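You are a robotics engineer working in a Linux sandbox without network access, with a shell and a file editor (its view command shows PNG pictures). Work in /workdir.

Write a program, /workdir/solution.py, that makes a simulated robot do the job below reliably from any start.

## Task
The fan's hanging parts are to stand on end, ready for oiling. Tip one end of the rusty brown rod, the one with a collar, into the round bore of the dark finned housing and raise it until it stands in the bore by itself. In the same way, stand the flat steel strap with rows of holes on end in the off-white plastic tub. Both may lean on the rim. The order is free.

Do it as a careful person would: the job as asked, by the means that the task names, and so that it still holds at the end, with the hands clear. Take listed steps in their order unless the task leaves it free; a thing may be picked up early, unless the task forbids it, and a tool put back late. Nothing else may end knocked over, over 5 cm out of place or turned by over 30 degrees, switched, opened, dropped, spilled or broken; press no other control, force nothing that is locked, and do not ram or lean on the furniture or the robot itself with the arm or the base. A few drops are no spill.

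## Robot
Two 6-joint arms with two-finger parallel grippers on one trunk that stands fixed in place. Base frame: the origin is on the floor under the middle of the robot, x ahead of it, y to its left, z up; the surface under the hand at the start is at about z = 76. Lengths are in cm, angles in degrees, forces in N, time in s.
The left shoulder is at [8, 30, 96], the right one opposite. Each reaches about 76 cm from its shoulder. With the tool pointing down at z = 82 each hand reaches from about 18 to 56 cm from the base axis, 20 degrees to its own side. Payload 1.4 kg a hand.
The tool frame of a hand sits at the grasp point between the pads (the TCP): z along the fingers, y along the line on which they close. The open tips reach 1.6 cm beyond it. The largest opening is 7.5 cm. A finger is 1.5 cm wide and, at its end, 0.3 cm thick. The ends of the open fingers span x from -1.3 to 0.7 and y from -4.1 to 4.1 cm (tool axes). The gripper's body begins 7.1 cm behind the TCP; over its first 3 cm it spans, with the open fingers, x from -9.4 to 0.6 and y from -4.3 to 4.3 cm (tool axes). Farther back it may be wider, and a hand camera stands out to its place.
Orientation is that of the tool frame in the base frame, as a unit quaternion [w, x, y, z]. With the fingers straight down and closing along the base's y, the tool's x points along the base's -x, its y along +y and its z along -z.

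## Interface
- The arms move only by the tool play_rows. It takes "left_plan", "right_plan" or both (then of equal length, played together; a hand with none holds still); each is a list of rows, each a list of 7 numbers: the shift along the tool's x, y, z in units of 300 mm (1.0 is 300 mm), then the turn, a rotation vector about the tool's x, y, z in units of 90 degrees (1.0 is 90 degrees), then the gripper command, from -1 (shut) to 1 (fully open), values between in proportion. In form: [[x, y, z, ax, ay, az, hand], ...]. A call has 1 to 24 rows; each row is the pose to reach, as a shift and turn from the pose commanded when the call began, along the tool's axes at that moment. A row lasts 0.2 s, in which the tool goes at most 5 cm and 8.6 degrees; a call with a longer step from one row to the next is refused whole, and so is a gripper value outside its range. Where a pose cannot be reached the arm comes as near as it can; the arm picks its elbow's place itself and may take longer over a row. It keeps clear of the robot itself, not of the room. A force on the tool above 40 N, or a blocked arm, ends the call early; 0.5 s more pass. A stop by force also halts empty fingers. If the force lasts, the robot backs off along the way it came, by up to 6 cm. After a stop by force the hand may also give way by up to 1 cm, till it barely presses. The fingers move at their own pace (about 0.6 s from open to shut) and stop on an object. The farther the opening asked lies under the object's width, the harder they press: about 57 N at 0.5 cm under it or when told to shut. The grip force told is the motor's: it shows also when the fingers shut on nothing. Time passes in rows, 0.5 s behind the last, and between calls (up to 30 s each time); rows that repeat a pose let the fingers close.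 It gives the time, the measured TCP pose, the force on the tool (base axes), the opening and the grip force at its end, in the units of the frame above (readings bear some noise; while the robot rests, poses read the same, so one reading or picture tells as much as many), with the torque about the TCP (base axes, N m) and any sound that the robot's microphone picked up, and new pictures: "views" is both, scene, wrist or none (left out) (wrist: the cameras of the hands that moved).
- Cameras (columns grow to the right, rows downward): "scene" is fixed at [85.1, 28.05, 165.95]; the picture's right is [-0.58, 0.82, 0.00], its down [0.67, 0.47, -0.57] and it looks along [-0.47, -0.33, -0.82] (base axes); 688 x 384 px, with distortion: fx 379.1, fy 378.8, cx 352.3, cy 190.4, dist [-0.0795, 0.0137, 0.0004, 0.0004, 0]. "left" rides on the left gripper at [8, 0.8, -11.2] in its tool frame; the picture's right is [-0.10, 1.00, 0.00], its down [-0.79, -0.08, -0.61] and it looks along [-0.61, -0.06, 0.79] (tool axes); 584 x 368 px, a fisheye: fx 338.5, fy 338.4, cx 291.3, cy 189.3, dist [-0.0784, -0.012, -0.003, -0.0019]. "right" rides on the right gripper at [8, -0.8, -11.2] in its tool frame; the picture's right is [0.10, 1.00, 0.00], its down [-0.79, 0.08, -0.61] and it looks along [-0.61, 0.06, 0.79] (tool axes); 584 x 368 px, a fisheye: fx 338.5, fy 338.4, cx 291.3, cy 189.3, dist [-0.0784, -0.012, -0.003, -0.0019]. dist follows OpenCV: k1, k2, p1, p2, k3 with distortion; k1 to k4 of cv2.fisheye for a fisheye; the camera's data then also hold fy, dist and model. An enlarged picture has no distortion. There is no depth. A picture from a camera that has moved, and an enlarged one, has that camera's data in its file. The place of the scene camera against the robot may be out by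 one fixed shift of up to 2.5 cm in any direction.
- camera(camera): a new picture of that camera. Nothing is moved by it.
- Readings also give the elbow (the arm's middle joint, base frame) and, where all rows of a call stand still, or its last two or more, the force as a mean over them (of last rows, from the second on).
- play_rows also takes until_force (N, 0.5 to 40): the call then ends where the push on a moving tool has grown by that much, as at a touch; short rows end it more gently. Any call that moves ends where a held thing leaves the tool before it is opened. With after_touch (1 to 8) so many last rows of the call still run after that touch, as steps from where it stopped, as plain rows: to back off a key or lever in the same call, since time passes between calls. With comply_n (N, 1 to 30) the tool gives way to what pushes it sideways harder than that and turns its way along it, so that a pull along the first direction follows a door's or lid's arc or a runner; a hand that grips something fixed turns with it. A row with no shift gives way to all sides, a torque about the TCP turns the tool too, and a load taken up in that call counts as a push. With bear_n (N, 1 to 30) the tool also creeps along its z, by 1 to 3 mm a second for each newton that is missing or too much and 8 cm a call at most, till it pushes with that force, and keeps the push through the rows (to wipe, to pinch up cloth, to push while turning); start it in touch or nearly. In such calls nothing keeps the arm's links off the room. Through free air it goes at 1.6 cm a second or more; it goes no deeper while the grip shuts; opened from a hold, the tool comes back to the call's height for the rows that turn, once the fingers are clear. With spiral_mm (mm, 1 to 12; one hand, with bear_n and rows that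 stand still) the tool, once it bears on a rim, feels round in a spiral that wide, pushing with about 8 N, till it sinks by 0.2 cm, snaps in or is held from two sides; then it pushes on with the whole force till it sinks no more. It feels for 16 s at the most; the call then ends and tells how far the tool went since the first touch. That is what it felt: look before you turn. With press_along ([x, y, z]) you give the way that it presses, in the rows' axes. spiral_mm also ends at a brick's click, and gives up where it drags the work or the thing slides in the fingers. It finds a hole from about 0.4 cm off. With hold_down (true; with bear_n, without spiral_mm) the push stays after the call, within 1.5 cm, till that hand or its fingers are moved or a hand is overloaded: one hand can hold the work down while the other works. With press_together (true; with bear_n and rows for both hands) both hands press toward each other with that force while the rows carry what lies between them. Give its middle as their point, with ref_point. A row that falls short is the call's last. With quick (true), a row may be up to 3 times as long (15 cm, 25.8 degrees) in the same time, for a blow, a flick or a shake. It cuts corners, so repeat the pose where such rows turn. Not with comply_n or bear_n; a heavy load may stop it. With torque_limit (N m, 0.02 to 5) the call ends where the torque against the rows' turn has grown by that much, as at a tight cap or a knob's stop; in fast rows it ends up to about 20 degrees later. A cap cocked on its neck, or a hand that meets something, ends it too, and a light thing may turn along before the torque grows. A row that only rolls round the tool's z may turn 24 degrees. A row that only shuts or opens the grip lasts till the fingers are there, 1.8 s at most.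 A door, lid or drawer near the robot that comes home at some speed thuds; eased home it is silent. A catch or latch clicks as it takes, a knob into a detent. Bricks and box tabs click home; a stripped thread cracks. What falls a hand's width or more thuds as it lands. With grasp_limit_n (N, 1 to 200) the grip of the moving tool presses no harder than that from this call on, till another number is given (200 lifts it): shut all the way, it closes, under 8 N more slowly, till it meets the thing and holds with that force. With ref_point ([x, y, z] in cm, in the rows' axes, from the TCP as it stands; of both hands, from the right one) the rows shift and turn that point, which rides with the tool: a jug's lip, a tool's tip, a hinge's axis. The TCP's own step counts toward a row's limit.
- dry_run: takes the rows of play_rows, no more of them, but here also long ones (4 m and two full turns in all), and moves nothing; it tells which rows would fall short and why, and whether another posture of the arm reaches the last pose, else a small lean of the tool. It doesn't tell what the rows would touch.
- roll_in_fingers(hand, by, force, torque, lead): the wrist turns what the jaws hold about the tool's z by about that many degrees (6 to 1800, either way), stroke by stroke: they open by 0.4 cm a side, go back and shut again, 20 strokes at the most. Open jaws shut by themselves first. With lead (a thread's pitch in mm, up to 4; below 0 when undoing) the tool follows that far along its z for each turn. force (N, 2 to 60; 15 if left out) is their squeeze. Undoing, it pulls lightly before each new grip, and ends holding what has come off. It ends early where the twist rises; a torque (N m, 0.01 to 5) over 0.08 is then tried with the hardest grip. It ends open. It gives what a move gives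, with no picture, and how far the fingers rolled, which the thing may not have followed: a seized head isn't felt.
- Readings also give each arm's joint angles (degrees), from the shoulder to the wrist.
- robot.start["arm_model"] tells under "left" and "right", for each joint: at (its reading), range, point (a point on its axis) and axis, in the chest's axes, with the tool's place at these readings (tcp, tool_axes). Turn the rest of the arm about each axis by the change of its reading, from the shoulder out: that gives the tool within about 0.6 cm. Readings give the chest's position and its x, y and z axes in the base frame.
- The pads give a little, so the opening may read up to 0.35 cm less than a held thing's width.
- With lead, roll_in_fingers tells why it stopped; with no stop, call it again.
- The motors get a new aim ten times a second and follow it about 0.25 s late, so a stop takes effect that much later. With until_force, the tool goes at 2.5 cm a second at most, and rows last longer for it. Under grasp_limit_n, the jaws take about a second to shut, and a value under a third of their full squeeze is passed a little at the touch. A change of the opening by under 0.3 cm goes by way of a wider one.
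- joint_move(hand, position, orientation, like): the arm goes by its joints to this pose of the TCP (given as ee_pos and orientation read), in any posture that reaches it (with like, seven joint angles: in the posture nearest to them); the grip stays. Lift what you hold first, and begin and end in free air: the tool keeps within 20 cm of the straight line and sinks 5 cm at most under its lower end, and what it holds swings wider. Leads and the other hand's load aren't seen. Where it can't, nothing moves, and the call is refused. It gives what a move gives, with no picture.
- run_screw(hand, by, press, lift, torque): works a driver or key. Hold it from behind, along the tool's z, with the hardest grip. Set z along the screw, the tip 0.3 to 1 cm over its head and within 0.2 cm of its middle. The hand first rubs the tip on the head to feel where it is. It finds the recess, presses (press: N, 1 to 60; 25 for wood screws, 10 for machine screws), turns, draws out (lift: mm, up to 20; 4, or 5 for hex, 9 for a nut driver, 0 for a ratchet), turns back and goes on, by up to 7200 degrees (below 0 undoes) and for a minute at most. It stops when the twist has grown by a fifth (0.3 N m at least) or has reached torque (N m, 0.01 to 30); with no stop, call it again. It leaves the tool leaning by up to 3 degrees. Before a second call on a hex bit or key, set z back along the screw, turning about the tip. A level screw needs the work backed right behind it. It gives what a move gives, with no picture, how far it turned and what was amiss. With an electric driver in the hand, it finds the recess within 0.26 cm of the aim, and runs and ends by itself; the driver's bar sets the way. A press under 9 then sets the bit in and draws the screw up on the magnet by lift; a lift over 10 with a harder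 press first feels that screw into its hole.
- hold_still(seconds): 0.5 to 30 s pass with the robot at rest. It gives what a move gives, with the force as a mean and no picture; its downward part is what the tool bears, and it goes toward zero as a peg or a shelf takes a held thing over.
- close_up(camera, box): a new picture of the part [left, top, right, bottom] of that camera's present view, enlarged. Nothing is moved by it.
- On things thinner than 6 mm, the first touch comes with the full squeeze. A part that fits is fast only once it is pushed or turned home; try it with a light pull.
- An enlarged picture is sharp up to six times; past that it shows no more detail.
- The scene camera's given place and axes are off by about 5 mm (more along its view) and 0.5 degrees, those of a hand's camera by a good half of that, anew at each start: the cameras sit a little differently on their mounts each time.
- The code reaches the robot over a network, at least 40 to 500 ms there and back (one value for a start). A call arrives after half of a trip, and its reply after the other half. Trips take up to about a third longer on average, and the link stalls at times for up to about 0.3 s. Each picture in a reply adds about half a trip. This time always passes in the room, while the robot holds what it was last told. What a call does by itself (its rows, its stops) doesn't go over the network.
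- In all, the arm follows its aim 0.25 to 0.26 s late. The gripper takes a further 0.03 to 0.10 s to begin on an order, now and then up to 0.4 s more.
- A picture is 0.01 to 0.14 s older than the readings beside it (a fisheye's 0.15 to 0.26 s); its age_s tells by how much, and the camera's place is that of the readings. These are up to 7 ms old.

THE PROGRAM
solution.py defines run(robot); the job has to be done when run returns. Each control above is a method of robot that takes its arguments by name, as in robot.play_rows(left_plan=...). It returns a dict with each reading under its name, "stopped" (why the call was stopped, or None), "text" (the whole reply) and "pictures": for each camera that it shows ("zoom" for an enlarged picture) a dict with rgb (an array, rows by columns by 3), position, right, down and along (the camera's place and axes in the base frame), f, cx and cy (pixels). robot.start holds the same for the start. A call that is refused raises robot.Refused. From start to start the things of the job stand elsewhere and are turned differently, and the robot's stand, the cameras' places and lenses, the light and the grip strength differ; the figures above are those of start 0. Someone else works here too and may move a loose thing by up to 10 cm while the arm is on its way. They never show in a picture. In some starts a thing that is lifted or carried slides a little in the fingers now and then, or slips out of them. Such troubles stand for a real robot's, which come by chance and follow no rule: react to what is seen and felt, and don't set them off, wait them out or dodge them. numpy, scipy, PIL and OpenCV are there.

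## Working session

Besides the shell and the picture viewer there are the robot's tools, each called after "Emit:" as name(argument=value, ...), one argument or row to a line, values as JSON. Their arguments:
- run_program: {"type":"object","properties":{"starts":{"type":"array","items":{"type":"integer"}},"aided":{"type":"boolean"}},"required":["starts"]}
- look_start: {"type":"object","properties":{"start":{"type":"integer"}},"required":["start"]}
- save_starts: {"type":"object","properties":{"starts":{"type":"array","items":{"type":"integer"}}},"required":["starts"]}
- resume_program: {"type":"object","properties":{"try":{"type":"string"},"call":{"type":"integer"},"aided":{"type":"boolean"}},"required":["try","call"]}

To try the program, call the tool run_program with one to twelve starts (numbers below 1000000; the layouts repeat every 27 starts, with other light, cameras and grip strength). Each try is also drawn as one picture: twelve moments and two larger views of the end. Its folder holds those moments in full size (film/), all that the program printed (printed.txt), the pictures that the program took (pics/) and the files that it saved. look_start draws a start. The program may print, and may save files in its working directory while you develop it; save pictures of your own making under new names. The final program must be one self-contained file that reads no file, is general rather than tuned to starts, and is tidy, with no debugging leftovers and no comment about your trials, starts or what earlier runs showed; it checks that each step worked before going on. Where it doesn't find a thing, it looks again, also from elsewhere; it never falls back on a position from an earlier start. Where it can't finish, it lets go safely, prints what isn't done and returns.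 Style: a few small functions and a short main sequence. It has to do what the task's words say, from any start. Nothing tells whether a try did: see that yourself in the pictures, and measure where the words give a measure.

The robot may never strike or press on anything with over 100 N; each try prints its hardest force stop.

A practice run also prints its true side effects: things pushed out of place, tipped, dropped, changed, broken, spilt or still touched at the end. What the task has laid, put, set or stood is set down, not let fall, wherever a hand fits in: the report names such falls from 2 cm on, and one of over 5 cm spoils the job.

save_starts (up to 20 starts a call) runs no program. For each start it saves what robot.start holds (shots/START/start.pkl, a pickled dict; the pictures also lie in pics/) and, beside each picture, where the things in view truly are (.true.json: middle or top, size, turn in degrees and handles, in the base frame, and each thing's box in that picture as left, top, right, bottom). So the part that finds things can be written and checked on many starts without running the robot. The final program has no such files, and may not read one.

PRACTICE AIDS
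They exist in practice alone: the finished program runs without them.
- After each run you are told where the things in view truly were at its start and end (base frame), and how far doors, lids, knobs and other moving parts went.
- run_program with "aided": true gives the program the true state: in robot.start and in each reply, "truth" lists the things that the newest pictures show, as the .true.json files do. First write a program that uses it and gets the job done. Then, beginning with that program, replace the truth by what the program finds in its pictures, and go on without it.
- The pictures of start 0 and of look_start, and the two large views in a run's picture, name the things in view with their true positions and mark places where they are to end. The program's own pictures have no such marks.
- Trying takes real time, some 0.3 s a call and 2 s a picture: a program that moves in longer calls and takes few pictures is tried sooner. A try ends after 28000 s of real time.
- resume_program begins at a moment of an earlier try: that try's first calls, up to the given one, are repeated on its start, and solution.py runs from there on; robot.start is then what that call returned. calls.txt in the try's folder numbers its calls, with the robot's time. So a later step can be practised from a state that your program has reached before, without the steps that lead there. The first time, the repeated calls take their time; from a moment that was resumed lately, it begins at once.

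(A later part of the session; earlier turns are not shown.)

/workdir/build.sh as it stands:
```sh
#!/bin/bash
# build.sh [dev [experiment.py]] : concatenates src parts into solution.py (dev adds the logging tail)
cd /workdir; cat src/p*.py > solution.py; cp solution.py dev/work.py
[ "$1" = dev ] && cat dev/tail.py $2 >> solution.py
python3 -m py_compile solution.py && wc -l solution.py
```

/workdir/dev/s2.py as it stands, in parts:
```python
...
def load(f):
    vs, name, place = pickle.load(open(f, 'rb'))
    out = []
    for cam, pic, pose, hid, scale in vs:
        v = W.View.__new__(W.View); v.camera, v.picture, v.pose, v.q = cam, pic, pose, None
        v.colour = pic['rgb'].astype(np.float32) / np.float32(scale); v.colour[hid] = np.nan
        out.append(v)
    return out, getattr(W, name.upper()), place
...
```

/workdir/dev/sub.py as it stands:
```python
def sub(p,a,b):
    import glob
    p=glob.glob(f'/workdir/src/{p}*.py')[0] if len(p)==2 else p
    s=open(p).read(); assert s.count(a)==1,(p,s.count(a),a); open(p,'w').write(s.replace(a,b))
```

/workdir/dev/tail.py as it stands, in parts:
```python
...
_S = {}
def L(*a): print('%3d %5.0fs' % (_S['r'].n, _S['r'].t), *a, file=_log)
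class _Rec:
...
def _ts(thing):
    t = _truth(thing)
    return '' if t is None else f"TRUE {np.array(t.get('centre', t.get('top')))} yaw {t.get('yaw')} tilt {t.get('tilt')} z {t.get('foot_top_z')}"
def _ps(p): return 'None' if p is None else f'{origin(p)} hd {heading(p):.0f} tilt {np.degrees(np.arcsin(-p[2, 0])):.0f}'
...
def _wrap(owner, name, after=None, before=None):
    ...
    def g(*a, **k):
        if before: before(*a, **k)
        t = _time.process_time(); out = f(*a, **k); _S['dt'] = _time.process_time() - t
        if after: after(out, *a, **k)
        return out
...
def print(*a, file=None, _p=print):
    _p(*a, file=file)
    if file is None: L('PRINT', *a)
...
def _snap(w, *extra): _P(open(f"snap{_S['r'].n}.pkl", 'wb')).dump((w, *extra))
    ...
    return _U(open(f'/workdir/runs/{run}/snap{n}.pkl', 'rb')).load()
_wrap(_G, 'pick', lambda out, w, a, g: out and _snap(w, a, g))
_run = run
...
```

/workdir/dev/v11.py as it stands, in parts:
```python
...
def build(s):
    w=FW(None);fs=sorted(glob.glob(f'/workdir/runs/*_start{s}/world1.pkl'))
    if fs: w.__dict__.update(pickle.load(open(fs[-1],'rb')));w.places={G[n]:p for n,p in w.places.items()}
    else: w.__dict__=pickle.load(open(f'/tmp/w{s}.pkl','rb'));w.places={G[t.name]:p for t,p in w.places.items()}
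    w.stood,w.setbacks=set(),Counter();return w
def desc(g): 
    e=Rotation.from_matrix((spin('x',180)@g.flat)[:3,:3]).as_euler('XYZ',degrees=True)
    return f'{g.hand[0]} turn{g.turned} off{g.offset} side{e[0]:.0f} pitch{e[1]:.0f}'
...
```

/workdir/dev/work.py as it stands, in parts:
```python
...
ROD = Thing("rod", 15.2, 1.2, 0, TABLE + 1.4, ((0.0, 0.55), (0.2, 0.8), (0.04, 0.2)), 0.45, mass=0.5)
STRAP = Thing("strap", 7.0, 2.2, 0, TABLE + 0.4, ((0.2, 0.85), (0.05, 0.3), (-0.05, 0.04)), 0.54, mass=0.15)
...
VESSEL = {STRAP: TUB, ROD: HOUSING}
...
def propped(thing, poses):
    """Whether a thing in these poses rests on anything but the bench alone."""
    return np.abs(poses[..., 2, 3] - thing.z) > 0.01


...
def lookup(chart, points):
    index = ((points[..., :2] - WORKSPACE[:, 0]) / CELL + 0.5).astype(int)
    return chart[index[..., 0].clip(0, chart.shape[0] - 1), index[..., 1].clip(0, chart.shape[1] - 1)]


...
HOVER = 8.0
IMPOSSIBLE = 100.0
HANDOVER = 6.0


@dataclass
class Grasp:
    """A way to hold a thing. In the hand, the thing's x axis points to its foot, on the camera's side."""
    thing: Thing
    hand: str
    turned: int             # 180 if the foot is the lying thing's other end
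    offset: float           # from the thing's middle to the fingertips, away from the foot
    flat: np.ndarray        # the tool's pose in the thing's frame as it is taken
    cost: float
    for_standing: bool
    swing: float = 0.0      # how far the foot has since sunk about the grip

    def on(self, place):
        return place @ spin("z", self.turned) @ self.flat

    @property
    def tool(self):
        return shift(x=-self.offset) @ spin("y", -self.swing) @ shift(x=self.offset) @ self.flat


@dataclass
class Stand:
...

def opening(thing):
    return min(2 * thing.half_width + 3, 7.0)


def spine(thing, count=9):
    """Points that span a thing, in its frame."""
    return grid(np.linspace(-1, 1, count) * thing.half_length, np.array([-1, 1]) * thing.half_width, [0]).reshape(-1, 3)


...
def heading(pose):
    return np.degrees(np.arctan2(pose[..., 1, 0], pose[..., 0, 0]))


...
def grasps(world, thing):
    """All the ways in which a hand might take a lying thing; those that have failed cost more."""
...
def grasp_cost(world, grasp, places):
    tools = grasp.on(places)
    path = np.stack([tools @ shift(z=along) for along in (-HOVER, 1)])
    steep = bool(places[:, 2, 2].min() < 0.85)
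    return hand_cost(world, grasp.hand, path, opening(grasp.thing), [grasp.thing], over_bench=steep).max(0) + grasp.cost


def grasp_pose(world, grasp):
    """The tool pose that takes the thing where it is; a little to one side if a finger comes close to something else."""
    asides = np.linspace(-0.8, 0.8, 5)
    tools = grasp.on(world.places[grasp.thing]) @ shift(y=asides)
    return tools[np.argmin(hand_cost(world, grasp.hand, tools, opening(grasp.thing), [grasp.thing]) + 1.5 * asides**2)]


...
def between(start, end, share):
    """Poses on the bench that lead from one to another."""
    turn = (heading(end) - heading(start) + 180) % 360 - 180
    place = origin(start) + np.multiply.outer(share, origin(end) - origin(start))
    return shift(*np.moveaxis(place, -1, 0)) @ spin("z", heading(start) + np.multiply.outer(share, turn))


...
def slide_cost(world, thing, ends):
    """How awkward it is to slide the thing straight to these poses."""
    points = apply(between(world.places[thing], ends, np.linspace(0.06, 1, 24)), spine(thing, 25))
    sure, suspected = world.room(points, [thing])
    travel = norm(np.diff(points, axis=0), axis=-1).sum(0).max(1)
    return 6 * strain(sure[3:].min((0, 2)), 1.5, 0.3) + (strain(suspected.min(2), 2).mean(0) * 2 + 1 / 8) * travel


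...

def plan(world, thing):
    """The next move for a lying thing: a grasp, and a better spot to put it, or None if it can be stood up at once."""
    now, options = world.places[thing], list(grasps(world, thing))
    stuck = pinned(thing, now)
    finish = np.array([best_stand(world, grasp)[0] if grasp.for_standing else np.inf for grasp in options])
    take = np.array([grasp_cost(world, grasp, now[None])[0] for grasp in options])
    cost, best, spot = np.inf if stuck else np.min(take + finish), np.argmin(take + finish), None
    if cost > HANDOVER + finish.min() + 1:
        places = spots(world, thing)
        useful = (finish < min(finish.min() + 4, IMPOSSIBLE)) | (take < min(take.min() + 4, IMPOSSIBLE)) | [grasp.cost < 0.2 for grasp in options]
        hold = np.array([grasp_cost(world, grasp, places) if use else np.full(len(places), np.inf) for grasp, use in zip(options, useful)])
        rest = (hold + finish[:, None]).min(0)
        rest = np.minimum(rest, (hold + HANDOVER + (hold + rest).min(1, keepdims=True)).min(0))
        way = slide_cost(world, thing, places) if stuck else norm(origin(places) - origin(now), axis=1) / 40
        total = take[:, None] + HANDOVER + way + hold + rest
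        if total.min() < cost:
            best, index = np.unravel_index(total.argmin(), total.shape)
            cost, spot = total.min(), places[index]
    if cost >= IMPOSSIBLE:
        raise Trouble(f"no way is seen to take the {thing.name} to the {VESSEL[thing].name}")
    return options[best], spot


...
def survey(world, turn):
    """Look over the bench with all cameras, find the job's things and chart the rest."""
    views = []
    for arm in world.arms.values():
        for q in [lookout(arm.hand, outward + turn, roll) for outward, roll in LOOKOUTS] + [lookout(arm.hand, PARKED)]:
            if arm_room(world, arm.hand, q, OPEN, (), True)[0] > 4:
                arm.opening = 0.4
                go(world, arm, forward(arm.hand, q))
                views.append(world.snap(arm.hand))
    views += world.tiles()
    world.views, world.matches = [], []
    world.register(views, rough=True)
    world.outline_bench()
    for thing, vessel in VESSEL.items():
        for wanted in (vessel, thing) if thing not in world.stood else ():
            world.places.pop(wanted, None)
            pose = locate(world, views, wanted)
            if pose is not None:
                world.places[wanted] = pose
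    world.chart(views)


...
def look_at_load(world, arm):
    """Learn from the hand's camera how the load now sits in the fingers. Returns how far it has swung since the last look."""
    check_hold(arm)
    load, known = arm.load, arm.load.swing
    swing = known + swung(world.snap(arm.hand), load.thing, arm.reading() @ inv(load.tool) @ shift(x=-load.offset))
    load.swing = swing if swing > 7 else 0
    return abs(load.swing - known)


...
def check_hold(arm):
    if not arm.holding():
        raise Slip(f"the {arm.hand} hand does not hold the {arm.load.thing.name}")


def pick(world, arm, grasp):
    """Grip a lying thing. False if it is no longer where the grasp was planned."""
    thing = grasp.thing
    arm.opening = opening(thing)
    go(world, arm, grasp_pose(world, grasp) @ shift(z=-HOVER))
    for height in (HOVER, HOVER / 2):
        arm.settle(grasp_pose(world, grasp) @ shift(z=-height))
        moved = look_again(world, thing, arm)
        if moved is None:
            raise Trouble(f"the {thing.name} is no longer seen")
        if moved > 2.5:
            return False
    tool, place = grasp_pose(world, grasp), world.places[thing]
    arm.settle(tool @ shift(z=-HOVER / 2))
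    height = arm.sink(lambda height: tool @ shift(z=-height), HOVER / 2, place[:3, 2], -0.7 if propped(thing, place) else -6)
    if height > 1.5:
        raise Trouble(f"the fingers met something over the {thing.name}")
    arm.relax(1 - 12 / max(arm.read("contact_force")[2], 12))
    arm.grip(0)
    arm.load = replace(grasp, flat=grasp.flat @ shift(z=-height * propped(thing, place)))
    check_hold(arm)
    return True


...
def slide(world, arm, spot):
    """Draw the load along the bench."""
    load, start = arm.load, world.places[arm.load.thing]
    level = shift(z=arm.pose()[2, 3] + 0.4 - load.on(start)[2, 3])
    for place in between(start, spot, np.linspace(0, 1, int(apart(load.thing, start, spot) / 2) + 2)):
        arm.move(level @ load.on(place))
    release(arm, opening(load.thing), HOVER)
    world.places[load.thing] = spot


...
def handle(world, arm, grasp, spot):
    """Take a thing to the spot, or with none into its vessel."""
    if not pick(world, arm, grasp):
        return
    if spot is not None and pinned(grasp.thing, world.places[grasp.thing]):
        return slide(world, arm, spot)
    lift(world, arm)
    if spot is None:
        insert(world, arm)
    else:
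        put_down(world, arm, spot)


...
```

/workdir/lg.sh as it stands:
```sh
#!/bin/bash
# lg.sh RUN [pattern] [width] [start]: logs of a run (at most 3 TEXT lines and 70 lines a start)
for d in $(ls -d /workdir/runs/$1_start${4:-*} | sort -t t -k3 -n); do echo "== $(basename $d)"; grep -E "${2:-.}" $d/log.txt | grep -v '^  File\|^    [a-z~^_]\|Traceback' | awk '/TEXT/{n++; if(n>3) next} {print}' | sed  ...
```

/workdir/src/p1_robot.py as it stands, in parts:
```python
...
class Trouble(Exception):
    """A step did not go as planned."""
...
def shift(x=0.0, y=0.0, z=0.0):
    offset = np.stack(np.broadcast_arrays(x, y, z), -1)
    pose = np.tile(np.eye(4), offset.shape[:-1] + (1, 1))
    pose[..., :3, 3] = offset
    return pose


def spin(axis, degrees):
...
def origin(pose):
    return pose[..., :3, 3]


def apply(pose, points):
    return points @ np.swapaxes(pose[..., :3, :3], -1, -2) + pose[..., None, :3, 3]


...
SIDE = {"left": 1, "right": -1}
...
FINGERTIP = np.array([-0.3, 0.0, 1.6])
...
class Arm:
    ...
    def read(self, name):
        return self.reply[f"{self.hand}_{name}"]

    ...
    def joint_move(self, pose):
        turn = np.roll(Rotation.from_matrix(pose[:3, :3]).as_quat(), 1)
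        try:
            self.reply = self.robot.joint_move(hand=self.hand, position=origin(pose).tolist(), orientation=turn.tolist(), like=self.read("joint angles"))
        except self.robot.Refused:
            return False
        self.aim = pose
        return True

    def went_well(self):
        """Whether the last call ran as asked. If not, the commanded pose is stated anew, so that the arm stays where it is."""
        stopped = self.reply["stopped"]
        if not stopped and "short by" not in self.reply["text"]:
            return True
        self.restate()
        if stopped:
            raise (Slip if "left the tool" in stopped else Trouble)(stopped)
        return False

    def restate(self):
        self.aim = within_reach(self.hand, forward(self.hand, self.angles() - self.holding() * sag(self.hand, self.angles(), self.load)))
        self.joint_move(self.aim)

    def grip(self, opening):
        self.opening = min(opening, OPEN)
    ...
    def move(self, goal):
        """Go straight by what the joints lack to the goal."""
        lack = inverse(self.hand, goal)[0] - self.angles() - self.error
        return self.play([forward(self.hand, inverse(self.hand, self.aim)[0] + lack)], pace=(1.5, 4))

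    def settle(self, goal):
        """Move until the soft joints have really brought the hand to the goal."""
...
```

View /workdir/shots/18/pics/000_scene.png

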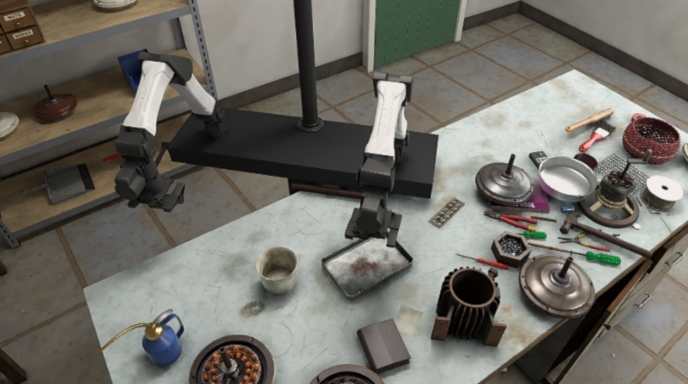

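```bash
cd /workdir/dev; python3 - <<'E'
from sub import sub
sub('p5','''HANDOVER = 6.0
''','''HANDOVER = 6.0
SHUT = 0.4
''')
sub('p5','''    swing: float = 0.0      # how far the foot has since sunk about the grip

''','''    swing: float = 0.0      # how far the foot has since sunk about the grip

    @property
    def pushing(self):
        return self.offset > self.thing.half_length

    @property
    def opening(self):
        return SHUT if self.pushing else min(2 * self.thing.half_width + 3, 7.0)

''')
sub('p5','''def opening(thing):
    return min(2 * thing.half_width + 3, 7.0)


''','')
sub('p5','path, opening(grasp.thing), [grasp.thing]','path, grasp.opening, [grasp.thing]')
sub('p5','tools, opening(grasp.thing), [grasp.thing]','tools, grasp.opening, [grasp.thing]')
sub('p5','''def plan(world, thing):''','''def best_nudge(world, thing):
    """For a thing that lies too close along something to be gripped: how to push one end aslant, where to, and the cost."""
    ways, now, length = [], world.places[thing], thing.half_length
    for hand, turned, out, facing, pitch in itertools.product(SIDE, (0, 180), (1, -1), (90, -90), (-30, -15, 0, 15, 30)):
        flat = shift(x=-length - 3, z=-0.5) @ spin("z", facing) @ spin("x", 180) @ spin("y", pitch) @ shift(*-FINGERTIP)
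        grasp = Grasp(thing, hand, turned, length + 3, flat, world.setbacks[thing, hand, turned, length + 3], False)
        spot = now @ spin("z", turned) @ shift(x=length + 7) @ spin("z", -15 * out) @ shift(x=-length) @ spin("z", turned)
        beyond = lookup(world.off_bench, apply(spot, spine(thing))).mean()
        ways.append((grasp_cost(world, grasp, np.array([now, spot])).sum() + slide_cost(world, thing, spot[None])[0] + beyond, grasp, spot))
    return min(ways, key=lambda way: way[0])


def plan(world, thing):''')
sub('p5','''    if cost >= IMPOSSIBLE:
        raise Trouble(f"no way is seen to take the {thing.name} to the {VESSEL[thing].name}")
    return options[best], spot''','''    grasp = options[best]
    if take.min() > 25 and thing is ROD and not propped(thing, now):
        cost, grasp, spot = min((cost, grasp, spot), best_nudge(world, thing), key=lambda way: way[0])
    if cost >= IMPOSSIBLE:
        raise Trouble(f"no way is seen to take the {thing.name} to the {VESSEL[thing].name}")
    return grasp, spot''')
sub('p6','''def pick(world, arm, grasp):
    """Grip a lying thing. False if it is no longer where the grasp was planned."""
    thing = grasp.thing
    arm.opening = opening(thing)
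''','''def approach(world, arm, grasp):
    """Bring the fingers close over a lying thing. False if it is no longer where the grasp was planned."""
    thing, arm.opening = grasp.thing, grasp.opening
''')
sub('p6','''            return False
    tool, place = grasp_pose(world, grasp), world.places[thing]
    arm.settle(tool @ shift(z=-HOVER / 2))
''','''            return False
    arm.settle(grasp_pose(world, grasp) @ shift(z=-HOVER / 2))
    return True


def nudge(world, arm, grasp, spot):
    """Push a thing by its end along the bench."""
    start, touching = world.places[grasp.thing], replace(grasp, flat=shift(x=2.2) @ grasp.flat)
    arm.settle(grasp.on(start))
    for place in between(start, spot, np.linspace(0, 1, 7)):
        arm.move(touching.on(place))
    arm.move(shift(z=HOVER) @ grasp.on(spot))
    world.places[grasp.thing] = spot


def pick(world, arm, grasp):
    thing = grasp.thing
    tool, place = grasp_pose(world, grasp), world.places[thing]
''')
sub('p6','''    check_hold(arm)
    return True
''','''    check_hold(arm)
''')
sub('p6','''    if not pick(world, arm, grasp):
        return
''','''    if not approach(world, arm, grasp):
        return
    if grasp.pushing:
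        return nudge(world, arm, grasp, spot)
    pick(world, arm, grasp)
''')
import glob
p=glob.glob('/workdir/src/p6*')[0]; s=open(p).read()
s=s.replace('opening(load.thing)','load.opening').replace('arm.opening = 0.4','arm.opening = SHUT'); open(p,'w').write(s)
sub('/workdir/dev/tail.py',"_wrap(_G, 'pick', lambda out, w, a, g: out and _snap(w, a, g))","_wrap(_G, 'pick', lambda out, w, a, g: _snap(w, a, g))\n_wrap(_G, 'nudge', lambda out, w, a, g, s: L('  nudged', *_S['tr'][-9:], _ps(s), _ts(g.thing)), lambda w, a, g, s: _snap(w, a, g, s))")
E
cd ..; grep -n "opening(" src/*; ./build.sh dev; cd dev; cat > t7.py <<'E'
from v11 import *
for s in (23,0,20,26):
    w=build(s); w.places.pop(STRAP); w.stood.add(STRAP)
    for x in ((16.5,17.4,18.5,19.5,20.5) if s==23 else (None,)):
        if x: w.places[ROD]=shift(x,14.3,ROD.z)@spin('z',90)
        for k in range(4):
            take=min(grasp_cost(w,g,w.places[ROD][None])[0] for g in grasps(w,ROD))
            try: g,nx=plan(w,ROD)
            except Trouble as e: print(s,x,'take %.1f'%take,e); break
            print(s,x,'take %.1f'%take,desc(g),g.pushing,origin(g.on(w.places[ROD])),g.on(w.places[ROD])[:3,2].round(2),None if nx is None else (origin(nx),round(heading(nx))))
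            if not g.pushing: break
            w.places[ROD]=nx
E
python3 t7.py
```

```text
src/p5_plan.py:28:    def opening(self):
1437 solution.py
23 16.5 take 305.1 no way is seen to take the rod to the housing
23 17.4 take 304.8 l turn0 off18.2 side30 pitch0 True [17.94 -3.9  78.44] [-0.5   0.   -0.87] (array([21.33, 21.82, 77.4 ]), 105)
23 17.4 take 3.5 l turn0 off1 side18 pitch0 False [21.99 21.27 77.91] [-0.3  -0.08 -0.95] (array([24.38, 24.4 , 77.4 ]), 103)
23 18.5 take 304.0 l turn0 off18.2 side30 pitch0 True [19.04 -3.9  78.44] [-0.5   0.   -0.87] (array([22.43, 21.82, 77.4 ]), 105)
23 18.5 take 2.1 l turn0 off-1.5 side18 pitch0 False [22.45 23.68 77.91] [-0.3  -0.08 -0.95] (array([25.18, 21.68, 77.4 ]), 100)
23 19.5 take 303.3 l turn0 off18.2 side15 pitch0 True [19.62 -3.9  78.52] [-0.26  0.   -0.97] (array([23.43, 21.82, 77.4 ]), 105)
23 19.5 take 1.5 l turn0 off3 side-0 pitch12 False [24.22 18.88 77.83] [-0.05  0.2  -0.98] None
23 20.5 take 7.2 l turn0 off-1.5 side35 pitch0 False [21.42 16.1  78.15] [-0.57  0.   -0.82] (array([24.79, 18.85, 77.4 ]), 99)
0 None take 7.4 r turn180 off7 side-18 pitch0 False [21.27  0.71 77.91] [-0.3   0.06 -0.95] (array([27.29, -4.97, 77.4 ]), 80)
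20 None take 1.9 r turn180 off5 side18 pitch12 False [ 21.56 -20.87  78.14] [-0.33 -0.15 -0.93] (array([42.17, -5.76, 77.4 ]), 87)
26 None take 4.4 r turn0 off3 side-0 pitch0 False [ 27.35 -11.07  77.6 ] [-0.  0. -1.] (array([ 50.36, -13.07,  77.4 ]), -71)
```

```bash
cd /workdir/dev; python3 - <<'E'
from sub import sub
sub('p5',"(90, -90), (-30, -15, 0, 15, 30)):","(90, -90), range(-54, 55, 9)):")
E
cd ..; ./build.sh dev; cd dev; sed -i 's/(23,0,20,26)/(23,)/; s/(16.5,17.4,18.5,19.5,20.5)/(15.5,16,16.5,17.4)/' t7.py; python3 t7.py
```

```text
1437 solution.py
23 15.5 take 305.4 no way is seen to take the rod to the housing
23 16 take 305.3 no way is seen to take the rod to the housing
23 16.5 take 305.1 no way is seen to take the rod to the housing
23 17.4 take 304.8 l turn0 off18.2 side27 pitch0 True [17.86 -3.9  78.46] [-0.45  0.   -0.89] (array([21.33, 21.82, 77.4 ]), 105)
23 17.4 take 3.5 l turn0 off1 side18 pitch0 False [21.99 21.27 77.91] [-0.3  -0.08 -0.95] (array([24.38, 24.4 , 77.4 ]), 103)
```

Emit:
run_program(
  starts=[18,45,72,47,36],
  aided=true,
)

```text
start 18: the program ran to its end; ended at 385 s after 204 calls; force stops 0; side effects: none; picture: runs/042_start18/film.png
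truly, at the start (base frame, cm): short rusty down-rod middle [17.4, 14.3, 77.4], turned -90.0 degrees; bore of the finned housing top [53.4, 55.5, 75.9], turned 135.0 degrees; slotted strap middle [17.9, 49.0, 76.2], turned -121.0 degrees; plastic tub middle [52.7, 6.0, 80.3], turned 158.0 degrees; parts tray middle [42.4, 28.3, 77.2], turned 135.0 degrees; slot insulating paper middle [57.4, 41.6, 76.0]; leather wallet middle [66.5, 36.4, 77.4], turned 121.0 degrees; finned motor housing middle [54.9, 57.0, 82.7], turned 135.0 degrees; thin screwdriver middle [35.0, 59.9, 76.6], turned -98.0 degrees; hexagonal pot middle [30.3, 67.7, 78.0], turned 141.0 degrees; oil can middle [81.0, -16.6, 85.3], turned 155.0 degrees; burnt fan stator middle [83.4, 31.1, 83.7], turned 155.0 degrees
truly, at the end (base frame, cm): short rusty down-rod middle [49.9, 53.6, 89.9], turned -155.0 degrees; slotted strap middle [58.2, 4.0, 83.4], turned -117.0 degrees; plastic tub middle [55.1, 5.4, 80.3], turned 159.0 degrees; grey fan top cover middle [6.1, 65.8, 83.3], turned 175.0 degrees; grey fan stator middle [6.1, 65.8, 85.3], turned 175.0 degrees; grey fan bottom cover middle [6.1, 65.8, 79.4], turned 175.0 degrees; notebook middle [5.7, 70.6, 76.8], turned 95.0 degrees; combination pliers middle [16.8, 68.2, 76.7], turned -99.0 degrees; combination pliers handle middle [18.5, 69.1, 76.7], turned to 0.0 degrees (shut 0.0, open 32.0); hexagonal pot middle [30.3, 67.7, 78.0], turned 141.0 degrees; short screwdriver middle [22.8, 72.5, 77.0], turned -83.0 degrees; pin punch middle [14.8, 78.5, 76.4], turned -92.0 degrees; thin screwdriver middle [35.0, 59.9, 76.6], turned -98.0 degrees; steel scale pan middle [1.0, 85.3, 81.6], turned 135.0 degrees; wire scale middle [-5.7, 82.6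, 77.7], turned 115.0 degrees; old capacitor middle [9.7, 86.2, 77.0], turned 107.0 degrees
truly, parts that move: combination pliers handle turns from 0 (shut) to 32 (open) degrees: 0 at the start, 0 to 0 on the way, 0 at the end
Done: the strap in the tub.
Done: the rod in the housing.

start 45: the program ran to its end; ended at 406 s after 201 calls; force stops 0; side effects: none; picture: runs/042_start45/film.png
truly, at the start (base frame, cm): short rusty down-rod middle [17.4, 14.3, 77.4], turned -90.0 degrees; bore of the finned housing top [53.4, 55.5, 75.9], turned 135.0 degrees; slotted strap middle [17.9, 49.0, 76.2], turned -121.0 degrees; plastic tub middle [52.7, 6.0, 80.3], turned 158.0 degrees; parts tray middle [42.4, 28.3, 77.2], turned 135.0 degrees; slot insulating paper middle [57.4, 41.6, 76.0]; leather wallet middle [66.5, 36.4, 77.4], turned 121.0 degrees; finned motor housing middle [54.9, 57.0, 82.7], turned 135.0 degrees; thin screwdriver middle [35.0, 59.9, 76.6], turned -98.0 degrees; hexagonal pot middle [30.3, 67.7, 78.0], turned 141.0 degrees; oil can middle [81.0, -16.6, 85.3], turned 155.0 degrees; burnt fan stator middle [83.4, 31.1, 83.7], turned 155.0 degrees
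truly, at the end (base frame, cm): short rusty down-rod middle [49.9, 53.1, 91.1], turned -144.0 degrees; bore of the finned housing top [53.4, 55.5, 75.9], turned 135.0 degrees; slotted strap middle [58.3, 4.2, 83.4], turned -117.0 degrees; plastic tub middle [54.6, 6.0, 80.3], turned 160.0 degrees; grey fan top cover middle [6.1, 65.8, 83.3], turned 175.0 degrees; grey fan stator middle [6.1, 65.8, 85.3], turned 175.0 degrees; grey fan bottom cover middle [6.1, 65.8, 79.4], turned 175.0 degrees; notebook middle [5.7, 70.6, 76.8], turned 95.0 degrees; combination pliers middle [16.8, 68.2, 76.7], turned -99.0 degrees; combination pliers handle middle [18.5, 69.1, 76.7], turned to 0.0 degrees (shut 0.0, open 32.0); hexagonal pot middle [30.3, 67.7, 78.0], turned 141.0 degrees; short screwdriver middle [22.8, 72.5, 77.0], turned -83.0 degrees; pin punch middle [14.8, 78.5, 76.4], turned -92.0 degrees; thin screwdriver middle [35.0, 59.9, 76.6], turned -98.0 degrees; steel scale pan middle [1.0, 85.3, 81.6], turned 135.0 degrees; wire scale middle [-5.7, 82.6, 77.7], turned 115.0 degrees
truly, parts that move: combination pliers handle turns from 0 (shut) to 32 (open) degrees: 0 at the start, 0 to 0 on the way, 0 at the end
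Done: the strap in the tub.
Done: the rod in the housing.

start 72: the program ran to its end; ended at 385 s after 190 calls; force stops 0; side effects: none; picture: runs/042_start72/film.png
truly, at the start (base frame, cm): short rusty down-rod middle [17.4, 14.3, 77.4], turned -90.0 degrees; bore of the finned housing top [53.4, 55.5, 75.9], turned 135.0 degrees; slotted strap middle [17.9, 49.0, 76.2], turned -121.0 degrees; plastic tub middle [52.7, 6.0, 80.3], turned 158.0 degrees; parts tray middle [42.4, 28.3, 77.2], turned 135.0 degrees; slot insulating paper middle [57.4, 41.6, 76.0]; leather wallet middle [66.5, 36.4, 77.4], turned 121.0 degrees; finned motor housing middle [54.9, 57.0, 82.7], turned 135.0 degrees; thin screwdriver middle [35.0, 59.9, 76.6], turned -98.0 degrees; hexagonal pot middle [30.3, 67.7, 78.0], turned 141.0 degrees; oil can middle [81.0, -16.6, 85.3], turned 155.0 degrees; burnt fan stator middle [83.4, 31.1, 83.7], turned 155.0 degrees
truly, at the end (base frame, cm): short rusty down-rod middle [53.4, 51.4, 91.2], turned -105.0 degrees; bore of the finned housing top [53.4, 55.5, 75.9], turned 135.0 degrees; slotted strap middle [57.6, 4.4, 83.3], turned -117.0 degrees; plastic tub middle [53.9, 5.9, 80.3], turned 155.0 degrees; grey fan top cover middle [6.1, 65.8, 83.3], turned 175.0 degrees; grey fan stator middle [6.1, 65.8, 85.3], turned 175.0 degrees; grey fan bottom cover middle [6.1, 65.8, 79.4], turned 175.0 degrees; notebook middle [5.7, 70.6, 76.8], turned 95.0 degrees; combination pliers middle [16.8, 68.2, 76.7], turned -99.0 degrees; combination pliers handle middle [18.5, 69.1, 76.7], turned to 0.0 degrees (shut 0.0, open 32.0); hexagonal pot middle [30.3, 67.7, 78.0], turned 141.0 degrees; short screwdriver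 middle [22.8, 72.5, 77.0], turned -83.0 degrees; pin punch middle [14.8, 78.5, 76.4], turned -92.0 degrees; thin screwdriver middle [35.0, 59.9, 76.6], turned -98.0 degrees; steel scale pan middle [1.0, 85.3, 81.6], turned 135.0 degrees; wire scale middle [-5.7, 82.6, 77.7], turned 115.0 degrees
truly, parts that move: combination pliers handle turns from 0 (shut) to 32 (open) degrees: 0 at the start, 0 to 0 on the way, 0 at the end
Done: the strap in the tub.
Done: the rod in the housing.

start 47: the program ran to its end; ended at 932 s after 402 calls; force stops 0; side effects: none; picture: runs/042_start47/film.png
truly, at the start (base frame, cm): short rusty down-rod middle [16.7, -18.8, 77.4], turned 152.0 degrees; bore of the finned housing top [62.6, -46.3, 75.9], turned 45.0 degrees; slotted strap middle [57.1, -11.9, 76.2], turned -108.0 degrees; plastic tub middle [26.6, -55.4, 80.3], turned -146.0 degrees; parts tray middle [35.4, -35.4, 77.2], turned 45.0 degrees; slot insulating paper middle [48.6, -50.3, 76.0]; finned motor housing middle [64.1, -47.9, 82.7], turned 45.0 degrees; leather wallet middle [43.5, -59.4, 77.4], turned 31.0 degrees; thin screwdriver middle [67.0, -27.9, 76.6], turned 172.0 degrees; hexagonal pot middle [74.8, -23.2, 78.0], turned 51.0 degrees; combination pliers handle middle [76.2, -11.5, 76.7], turned to 0.0 degrees (shut 0.0, open 32.0); combination pliers middle [75.3, -9.7, 76.7], turned 171.0 degrees; grey fan top cover middle [72.8, 1.0, 83.3], turned 85.0 degrees; grey fan stator middle [72.8, 1.0, 85.3], turned 85.0 degrees; grey fan bottom cover middle [72.8, 1.0, 79.4], turned 85.0 degrees
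truly, at the end (base frame, cm): short rusty down-rod middle [60.6, -45.6, 91.2], turned -102.0 degrees; bore of the finned housing top [62.4, -46.3, 75.9], turned 45.0 degrees; slotted strap middle [27.1, -56.3, 81.6], turned 21.0 degrees; plastic tub middle [26.6, -55.0, 80.3], turned -148.0 degrees; rewound fan stator middle [10.6, -74.2, 83.7], turned 115.0 degrees; rewound fan bottom cover middle [10.6, -74.2, 77.8], turned 115.0 degrees; oil can middle [-9.6, -73.9, 85.3], turned 65.0 degrees; parts tray middle [35.4, -35.4, 77.2], turned 45.0 degrees; leather wallet middle [43.5, -59.4, 77.4], turned 31.0 degrees; burnt fan stator middle [38.2, -76.4, 83.7], turned 65.0 degrees
truly, parts that move: combination pliers handle turns from 0 (shut) to 32 (open) degrees: 0 at the start, 0 to 0 on the way, 0 at the end
the right hand does not hold the strap
stopped in row 1 (right hand): the held thing left the tool; the commanded pose is now the measured one
stopped in row 6 (right hand): the held thing left the tool; the commanded pose is now the measured one
Done: the strap in the tub.
Done: the rod in the housing.

start 36: the program ran to its end; ended at 382 s after 192 calls; force stops 0; side effects: none; picture: runs/042_start36/film.png
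truly, at the start (base frame, cm): short rusty down-rod middle [25.3, -7.1, 77.4], turned 88.0 degrees; bore of the finned housing top [62.6, -46.3, 75.9], turned 45.0 degrees; slotted strap middle [50.8, -14.8, 76.2], turned -104.0 degrees; plastic tub middle [24.1, -55.6, 80.3], turned 74.0 degrees; parts tray middle [35.4, -35.4, 77.2], turned 45.0 degrees; slot insulating paper middle [48.6, -50.3, 76.0]; finned motor housing middle [64.1, -47.9, 82.7], turned 45.0 degrees; leather wallet middle [43.5, -59.4, 77.4], turned 31.0 degrees; thin screwdriver middle [67.0, -27.9, 76.6], turned 172.0 degrees; hexagonal pot middle [74.8, -23.2, 78.0], turned 51.0 degrees; combination pliers handle middle [76.2, -11.5, 76.7], turned to 0.0 degrees (shut 0.0, open 32.0); combination pliers middle [75.3, -9.7, 76.7], turned 171.0 degrees; grey fan top cover middle [72.8, 1.0, 83.3], turned 85.0 degrees; grey fan stator middle [72.8, 1.0, 85.3], turned 85.0 degrees
truly, at the end (base frame, cm): short rusty down-rod middle [58.7, -45.7, 89.8], turned 171.0 degrees; bore of the finned housing top [62.6, -46.3, 75.9], turned 45.0 degrees; slotted strap middle [25.1, -56.2, 81.6], turned -94.0 degrees; plastic tub middle [23.8, -56.1, 80.3], turned 73.0 degrees; rewound fan stator middle [10.6, -74.2, 83.7], turned 115.0 degrees; rewound fan bottom cover middle [10.6, -74.2, 77.8], turned 115.0 degrees; oil can middle [-9.6, -73.9, 85.3], turned 65.0 degrees; parts tray middle [35.4, -35.4, 77.2], turned 45.0 degrees; leather wallet middle [43.5, -59.4, 77.4], turned 31.0 degrees; burnt fan stator middle [38.2, -76.4, 83.7], turned 65.0 degrees
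truly, parts that move: combination pliers handle turns from 0 (shut) to 32 (open) degrees: 0 at the start, 0 to 0 on the way, 0 at the end
Done: the strap in the tub.
Done: the rod in the housing.
```

```bash
cd /workdir; ./lg.sh 042 'PLAN|PRINT|STOPPED|released|HOVER|Error|TEXT|fallen|pooled|nudged' 190
```

```text
== 042_start18
35 PLAN strap take 0.0 l turn180 off4.7 side-0 pitch12 STAND (2s)
69 HOVER face152 lean180 tilt10/10 cost 0.7 l w 4.32 g 53 F [3.6 -2.1 -0.4] lag [-0.3 0.3 -2.1] q4 2.6/1.5
91 released l w 6.79 g 0 F [5.6 -3.6 -2.8] lag [0.2 -0.2 -0.2] TRUE [58.2 4. 83.4] yaw -117.0 tilt 90 z [76.4, 90.4]
92 PLAN rod take 27.2 l turn0 off18.2 side27 pitch0 SLIDE -> [21.8 21.6 77.4] hd 104 tilt -0 (6s)
114 nudged 2.5/0.5/2 1.7/-0.3/7 2.5/-0.3/3 2.5/-0.3/6 2.5/-0.3/5 2.4/-0.3/4 2.5/-0.2/6 2.6/-0.1/2 10.2/-0.3/3 [21.8 21.6 77.4] hd 104 tilt -0 TRUE [20.7 21.4 77.3] yaw -73.0 tilt 30 z [74.9,
114 PLAN rod take 0.9 l turn0 off1 side18 pitch0 SLIDE -> [25.1 19.8 77.4] hd 96 tilt -0 (6s)
141 released l w 5.40 g 0 F [-3.1 1.3 -1.5] lag [-0.3 0.1 -0.3] TRUE [25.4 19.7 77.3] yaw -82.0 tilt 30 z [74.9, 79.7]
141 PLAN rod take 0.0 l turn0 off1 side-0 pitch12 STAND (4s)
176 HOVER face-163 lean0 tilt9/9 cost 1.3 l w 2.18 g 54 F [0.4 0.2 -1.4] lag [-0.3 -0.3 -4.8] q4 7.5/6.0
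200 released l w 4.81 g 0 F [1.7 1.9 -3. ] lag [0.1 -0.1 -0.5] TRUE [49.9 53.6 89.9] yaw -155.0 tilt 116 z [75.6, 104.1]
204 PRINT Done: the strap in the tub.
204 PRINT Done: the rod in the housing.
== 042_start36
35 PLAN strap take 0.3 r turn180 off4.7 side-0 pitch-10 STAND (1s)
60 HOVER face174 lean180 tilt24/22 cost 4.1 r w 4.33 g 60 F [0.3 -2.2 -0.6] lag [-0.1 0.1 -0.9] q4 1.4/0.9
81 released r w 6.80 g 0 F [0.2 -2.2 -1.5] lag [0.1 -0.2 0. ] TRUE [25.1 -56.2 81.6] yaw -94.0 tilt 46 z [76.4, 86.8]
86 PLAN rod take 0.2 l turn180 off-1.5 side-0 pitch-10 RELAY -> [30.9 -12.4 77.4] hd -122 tilt -0 (7s)
128 released l w 5.46 g 0 F [-0.5 0.1 -2.6] lag [-0.2 0.2 -0.9] TRUE [30.6 -11.7 77.3] yaw 59.0 tilt 30 z [74.9, 79.7]
128 PLAN rod take 0.0 r turn0 off1 side-0 pitch12 STAND (4s)
160 HOVER face173 lean0 tilt9/9 cost 1.3 r w 2.21 g 60 F [-0.5 0.5 -2. ] lag [-0.1 0.2 -4.8] q4 7.2/6.1
184 released r w 4.83 g 0 F [3.3 0.3 -1.7] lag [0.1 0. -0.5] TRUE [58.7 -45.7 89.8] yaw 171.0 tilt 116 z [75.6, 104.1]
192 PRINT Done: the strap in the tub.
192 PRINT Done: the rod in the housing.
== 042_start45
36 PLAN strap take 0.0 l turn180 off4.7 side-0 pitch12 STAND (2s)
65 HOVER face152 lean180 tilt10/10 cost 0.7 l w 4.32 g 53 F [0.9 0.1 0.9] lag [-0.7 0.4 -0.9] q4 1.9/1.6
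85 released l w 6.83 g 0 F [4.6 -2.5 -1.6] lag [0.2 0. -0.2] TRUE [58.3 4.2 83.4] yaw -117.0 tilt 84 z [76.4, 90.3]
89 PLAN rod take 30.5 l turn0 off18.2 side27 pitch0 SLIDE -> [21.8 21.5 77.4] hd 104 tilt -0 (6s)
108 nudged 2.4/0.2/7 1.9/-0.4/5 2.4/-0.5/6 2.5/-0.5/1 2.5/-0.4/7 2.5/-0.3/6 2.5/-0.3/2 2.5/-0.2/6 10.0/-0.6/3 [21.8 21.5 77.4] hd 104 tilt -0 TRUE [20.8 21.1 77.3] yaw -72.0 tilt 30 z [74.9,
108 PLAN rod take 0.9 l turn0 off1 side18 pitch0 SLIDE -> [24.5 21.3 77.4] hd 99 tilt -0 (6s)
133 released l w 5.38 g 0 F [-0.9 -1.3 -2.9] lag [-0.3 -0.1 -0.4] TRUE [24.8 21.5 77.3] yaw -80.0 tilt 30 z [74.9, 79.7]
133 PLAN rod take 0.0 l turn0 off3 side-0 pitch12 STAND (4s)
169 HOVER face-153 lean0 tilt9/9 cost 0.2 l w 2.20 g 54 F [5.4 2.3 -1.1] lag [-0.1 -0.3 -5.4] q4 5.9/5.8
194 released l w 4.79 g 0 F [3.9 2.6 -1.2] lag [0.3 0.2 0.2] TRUE [49.9 53.1 91.1] yaw -144.0 tilt 101 z [75.8, 106.4]
201 PRINT Done: the strap in the tub.
201 PRINT Done: the rod in the housing.
== 042_start47
36 pooled standing rod 0.12
36 fallen rod 0.31 [16.4 -18.7 77.5] hd 150 tilt 1
36 PLAN strap take 0.1 r turn180 off0 side-0 pitch-20 RELAY -> [55.3 -14.3 76.4] hd -44 tilt -0 (2s)
61 PRINT the right hand does not hold the strap
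62 STOPPED play_rows stopped in row 1 (right hand): the held thing left the tool; the comma [(0.48, 0.0), (0.0, 36.1)] []
63 PRINT stopped in row 1 (right hand): the held thing left the tool
67 released r w 4.98 g 0 F [-1.1 -1.3 -2.1] lag [-0.1 -0.1 -1.1] TRUE [56.8 -12. 76.2] yaw -105.0 tilt 0 z [76.0, 76.4]
102 pooled standing rod 0.12
102 fallen rod 0.28 [17.9 -19.1 76.1] hd 148 tilt 11
102 PLAN rod take 0.6 r turn180 off5 side-0 pitch12 SLIDE -> [32. -13.1 77.4] hd 50 tilt -0 (5s)
141 released r w 5.45 g 0 F [-0.2 -0.7 -1.6] lag [-0. -0.3 -0.7] TRUE [30.8 -12.9 77.3] yaw -130.0 tilt 30 z [74.9, 79.7]
141 PLAN rod take 0.0 r turn180 off1 side-0 pitch0 RELAY -> [37.8 -9.3 77.4] hd 117 tilt -0 (9s)
180 released r w 5.34 g 0 F [0.1 -1. -2.3] lag [-0.3 -0.1 -0.6] TRUE [37.4 -8.6 77.3] yaw -62.0 tilt 30 z [74.9, 79.7]
180 PLAN rod take 0.0 r turn0 off1 side-0 pitch12 STAND (5s)
211 HOVER face173 lean0 tilt9/9 cost 1.3 r w 2.22 g 51 F [-1.2 0.7 -1.6] lag [-0.1 0.1 -4.7] q4 7.2/6.1
236 released r w 4.79 g 0 F [3.9 -0.5 -2.7] lag [0.1 0.1 -0.4] TRUE [60.6 -45.6 91.2] yaw -102.0 tilt 90 z [76.0, 106.3]
237 PLAN strap take 0.2 r turn180 off-4 side-0 pitch-10 RELAY -> [51.3 -15.6 76.4] hd -58 tilt -0 (1s)
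278 released r w 6.99 g 0 F [-0.9 -0.8 -2.1] lag [-0.3 -0.2 -0.8] TRUE [51.3 -15.1 76.2] yaw -146.0 tilt 0 z [76.0, 76.4]
278 PLAN strap take 0.0 r turn0 off4.7 side-0 pitch12 STAND (1s)
298 STOPPED play_rows stopped in row 6 (right hand): the held thing left the tool; the comma [(0.48, 0.1), (0.02, 34.3)] []
299 PRINT stopped in row 6 (right hand): the held thing left the tool
303 released r w 5.00 g 0 F [1.8 1.1 -0.8] lag [0. -0.1 -0.5] TRUE [50.2 -15.8 76.2] yaw -147.0 tilt 0 z [76.0, 76.4]
338 PLAN strap take 0.0 r turn0 off4.7 side-0 pitch12 STAND (1s)
376 HOVER face108 lean180 tilt10/10 cost 0.9 r w 4.32 g 49 F [-1.5 2.5 -3. ] lag [-0.3 0.6 -1.1] q4 1.0/1.2
398 released r w 6.80 g 0 F [-2. 0.6 -3.5] lag [-0.2 0. -0.4] TRUE [27.1 -56.3 81.6] yaw 21.0 tilt 46 z [76.4, 86.8]
402 PRINT Done: the strap in the tub.
402 PRINT Done: the rod in the housing.
== 042_start72
35 PLAN strap take 0.0 l turn180 off4.7 side-0 pitch12 STAND (2s)
63 HOVER face152 lean180 tilt10/10 cost 0.7 l w 4.30 g 53 F [1.5 0.1 -0.3] lag [-0.5 0.4 -0.8] q4 2.4/1.6
82 released l w 6.83 g 0 F [6.9 -2. -2.4] lag [0.3 -0.2 -0. ] TRUE [57.6 4.4 83.3] yaw -117.0 tilt 83 z [76.4, 90.3]
83 PLAN rod take 25.4 l turn0 off18.2 side27 pitch0 SLIDE -> [21.6 21.6 77.4] hd 104 tilt -0 (6s)
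103 nudged 2.5/0.5/2 1.8/-0.2/5 2.4/-0.3/8 2.4/-0.4/6 2.5/-0.3/7 2.5/-0.3/7 2.5/-0.2/5 2.6/-0.1/5 9.9/-0.7/3 [21.6 21.6 77.4] hd 104 tilt -0 TRUE [20.7 21.5 77.3] yaw -73.0 tilt 30 z [74.9, 
103 PLAN rod take 1.1 l turn0 off1 side18 pitch0 SLIDE -> [24.4 21.4 77.4] hd 99 tilt -0 (6s)
130 released l w 5.39 g 0 F [-0.6 -0.6 -2.2] lag [-0.3 0.1 -0.4] TRUE [24.5 21.6 77.3] yaw -80.0 tilt 30 z [74.9, 79.7]
130 PLAN rod take 0.1 l turn0 off3 side-0 pitch12 STAND (4s)
159 HOVER face-163 lean90 tilt9/9 cost 0.3 l w 2.20 g 54 F [0.4 -1.5 -1.7] lag [-0.6 -0.5 -4.6] q4 6.6/5.8
183 released l w 4.80 g 0 F [7. 2.2 -1.8] lag [0.3 0.1 0.1] TRUE [53.4 51.4 91.2] yaw -105.0 tilt 92 z [76.0, 106.5]
190 PRINT Done: the strap in the tub.
190 PRINT Done: the rod in the housing.
```

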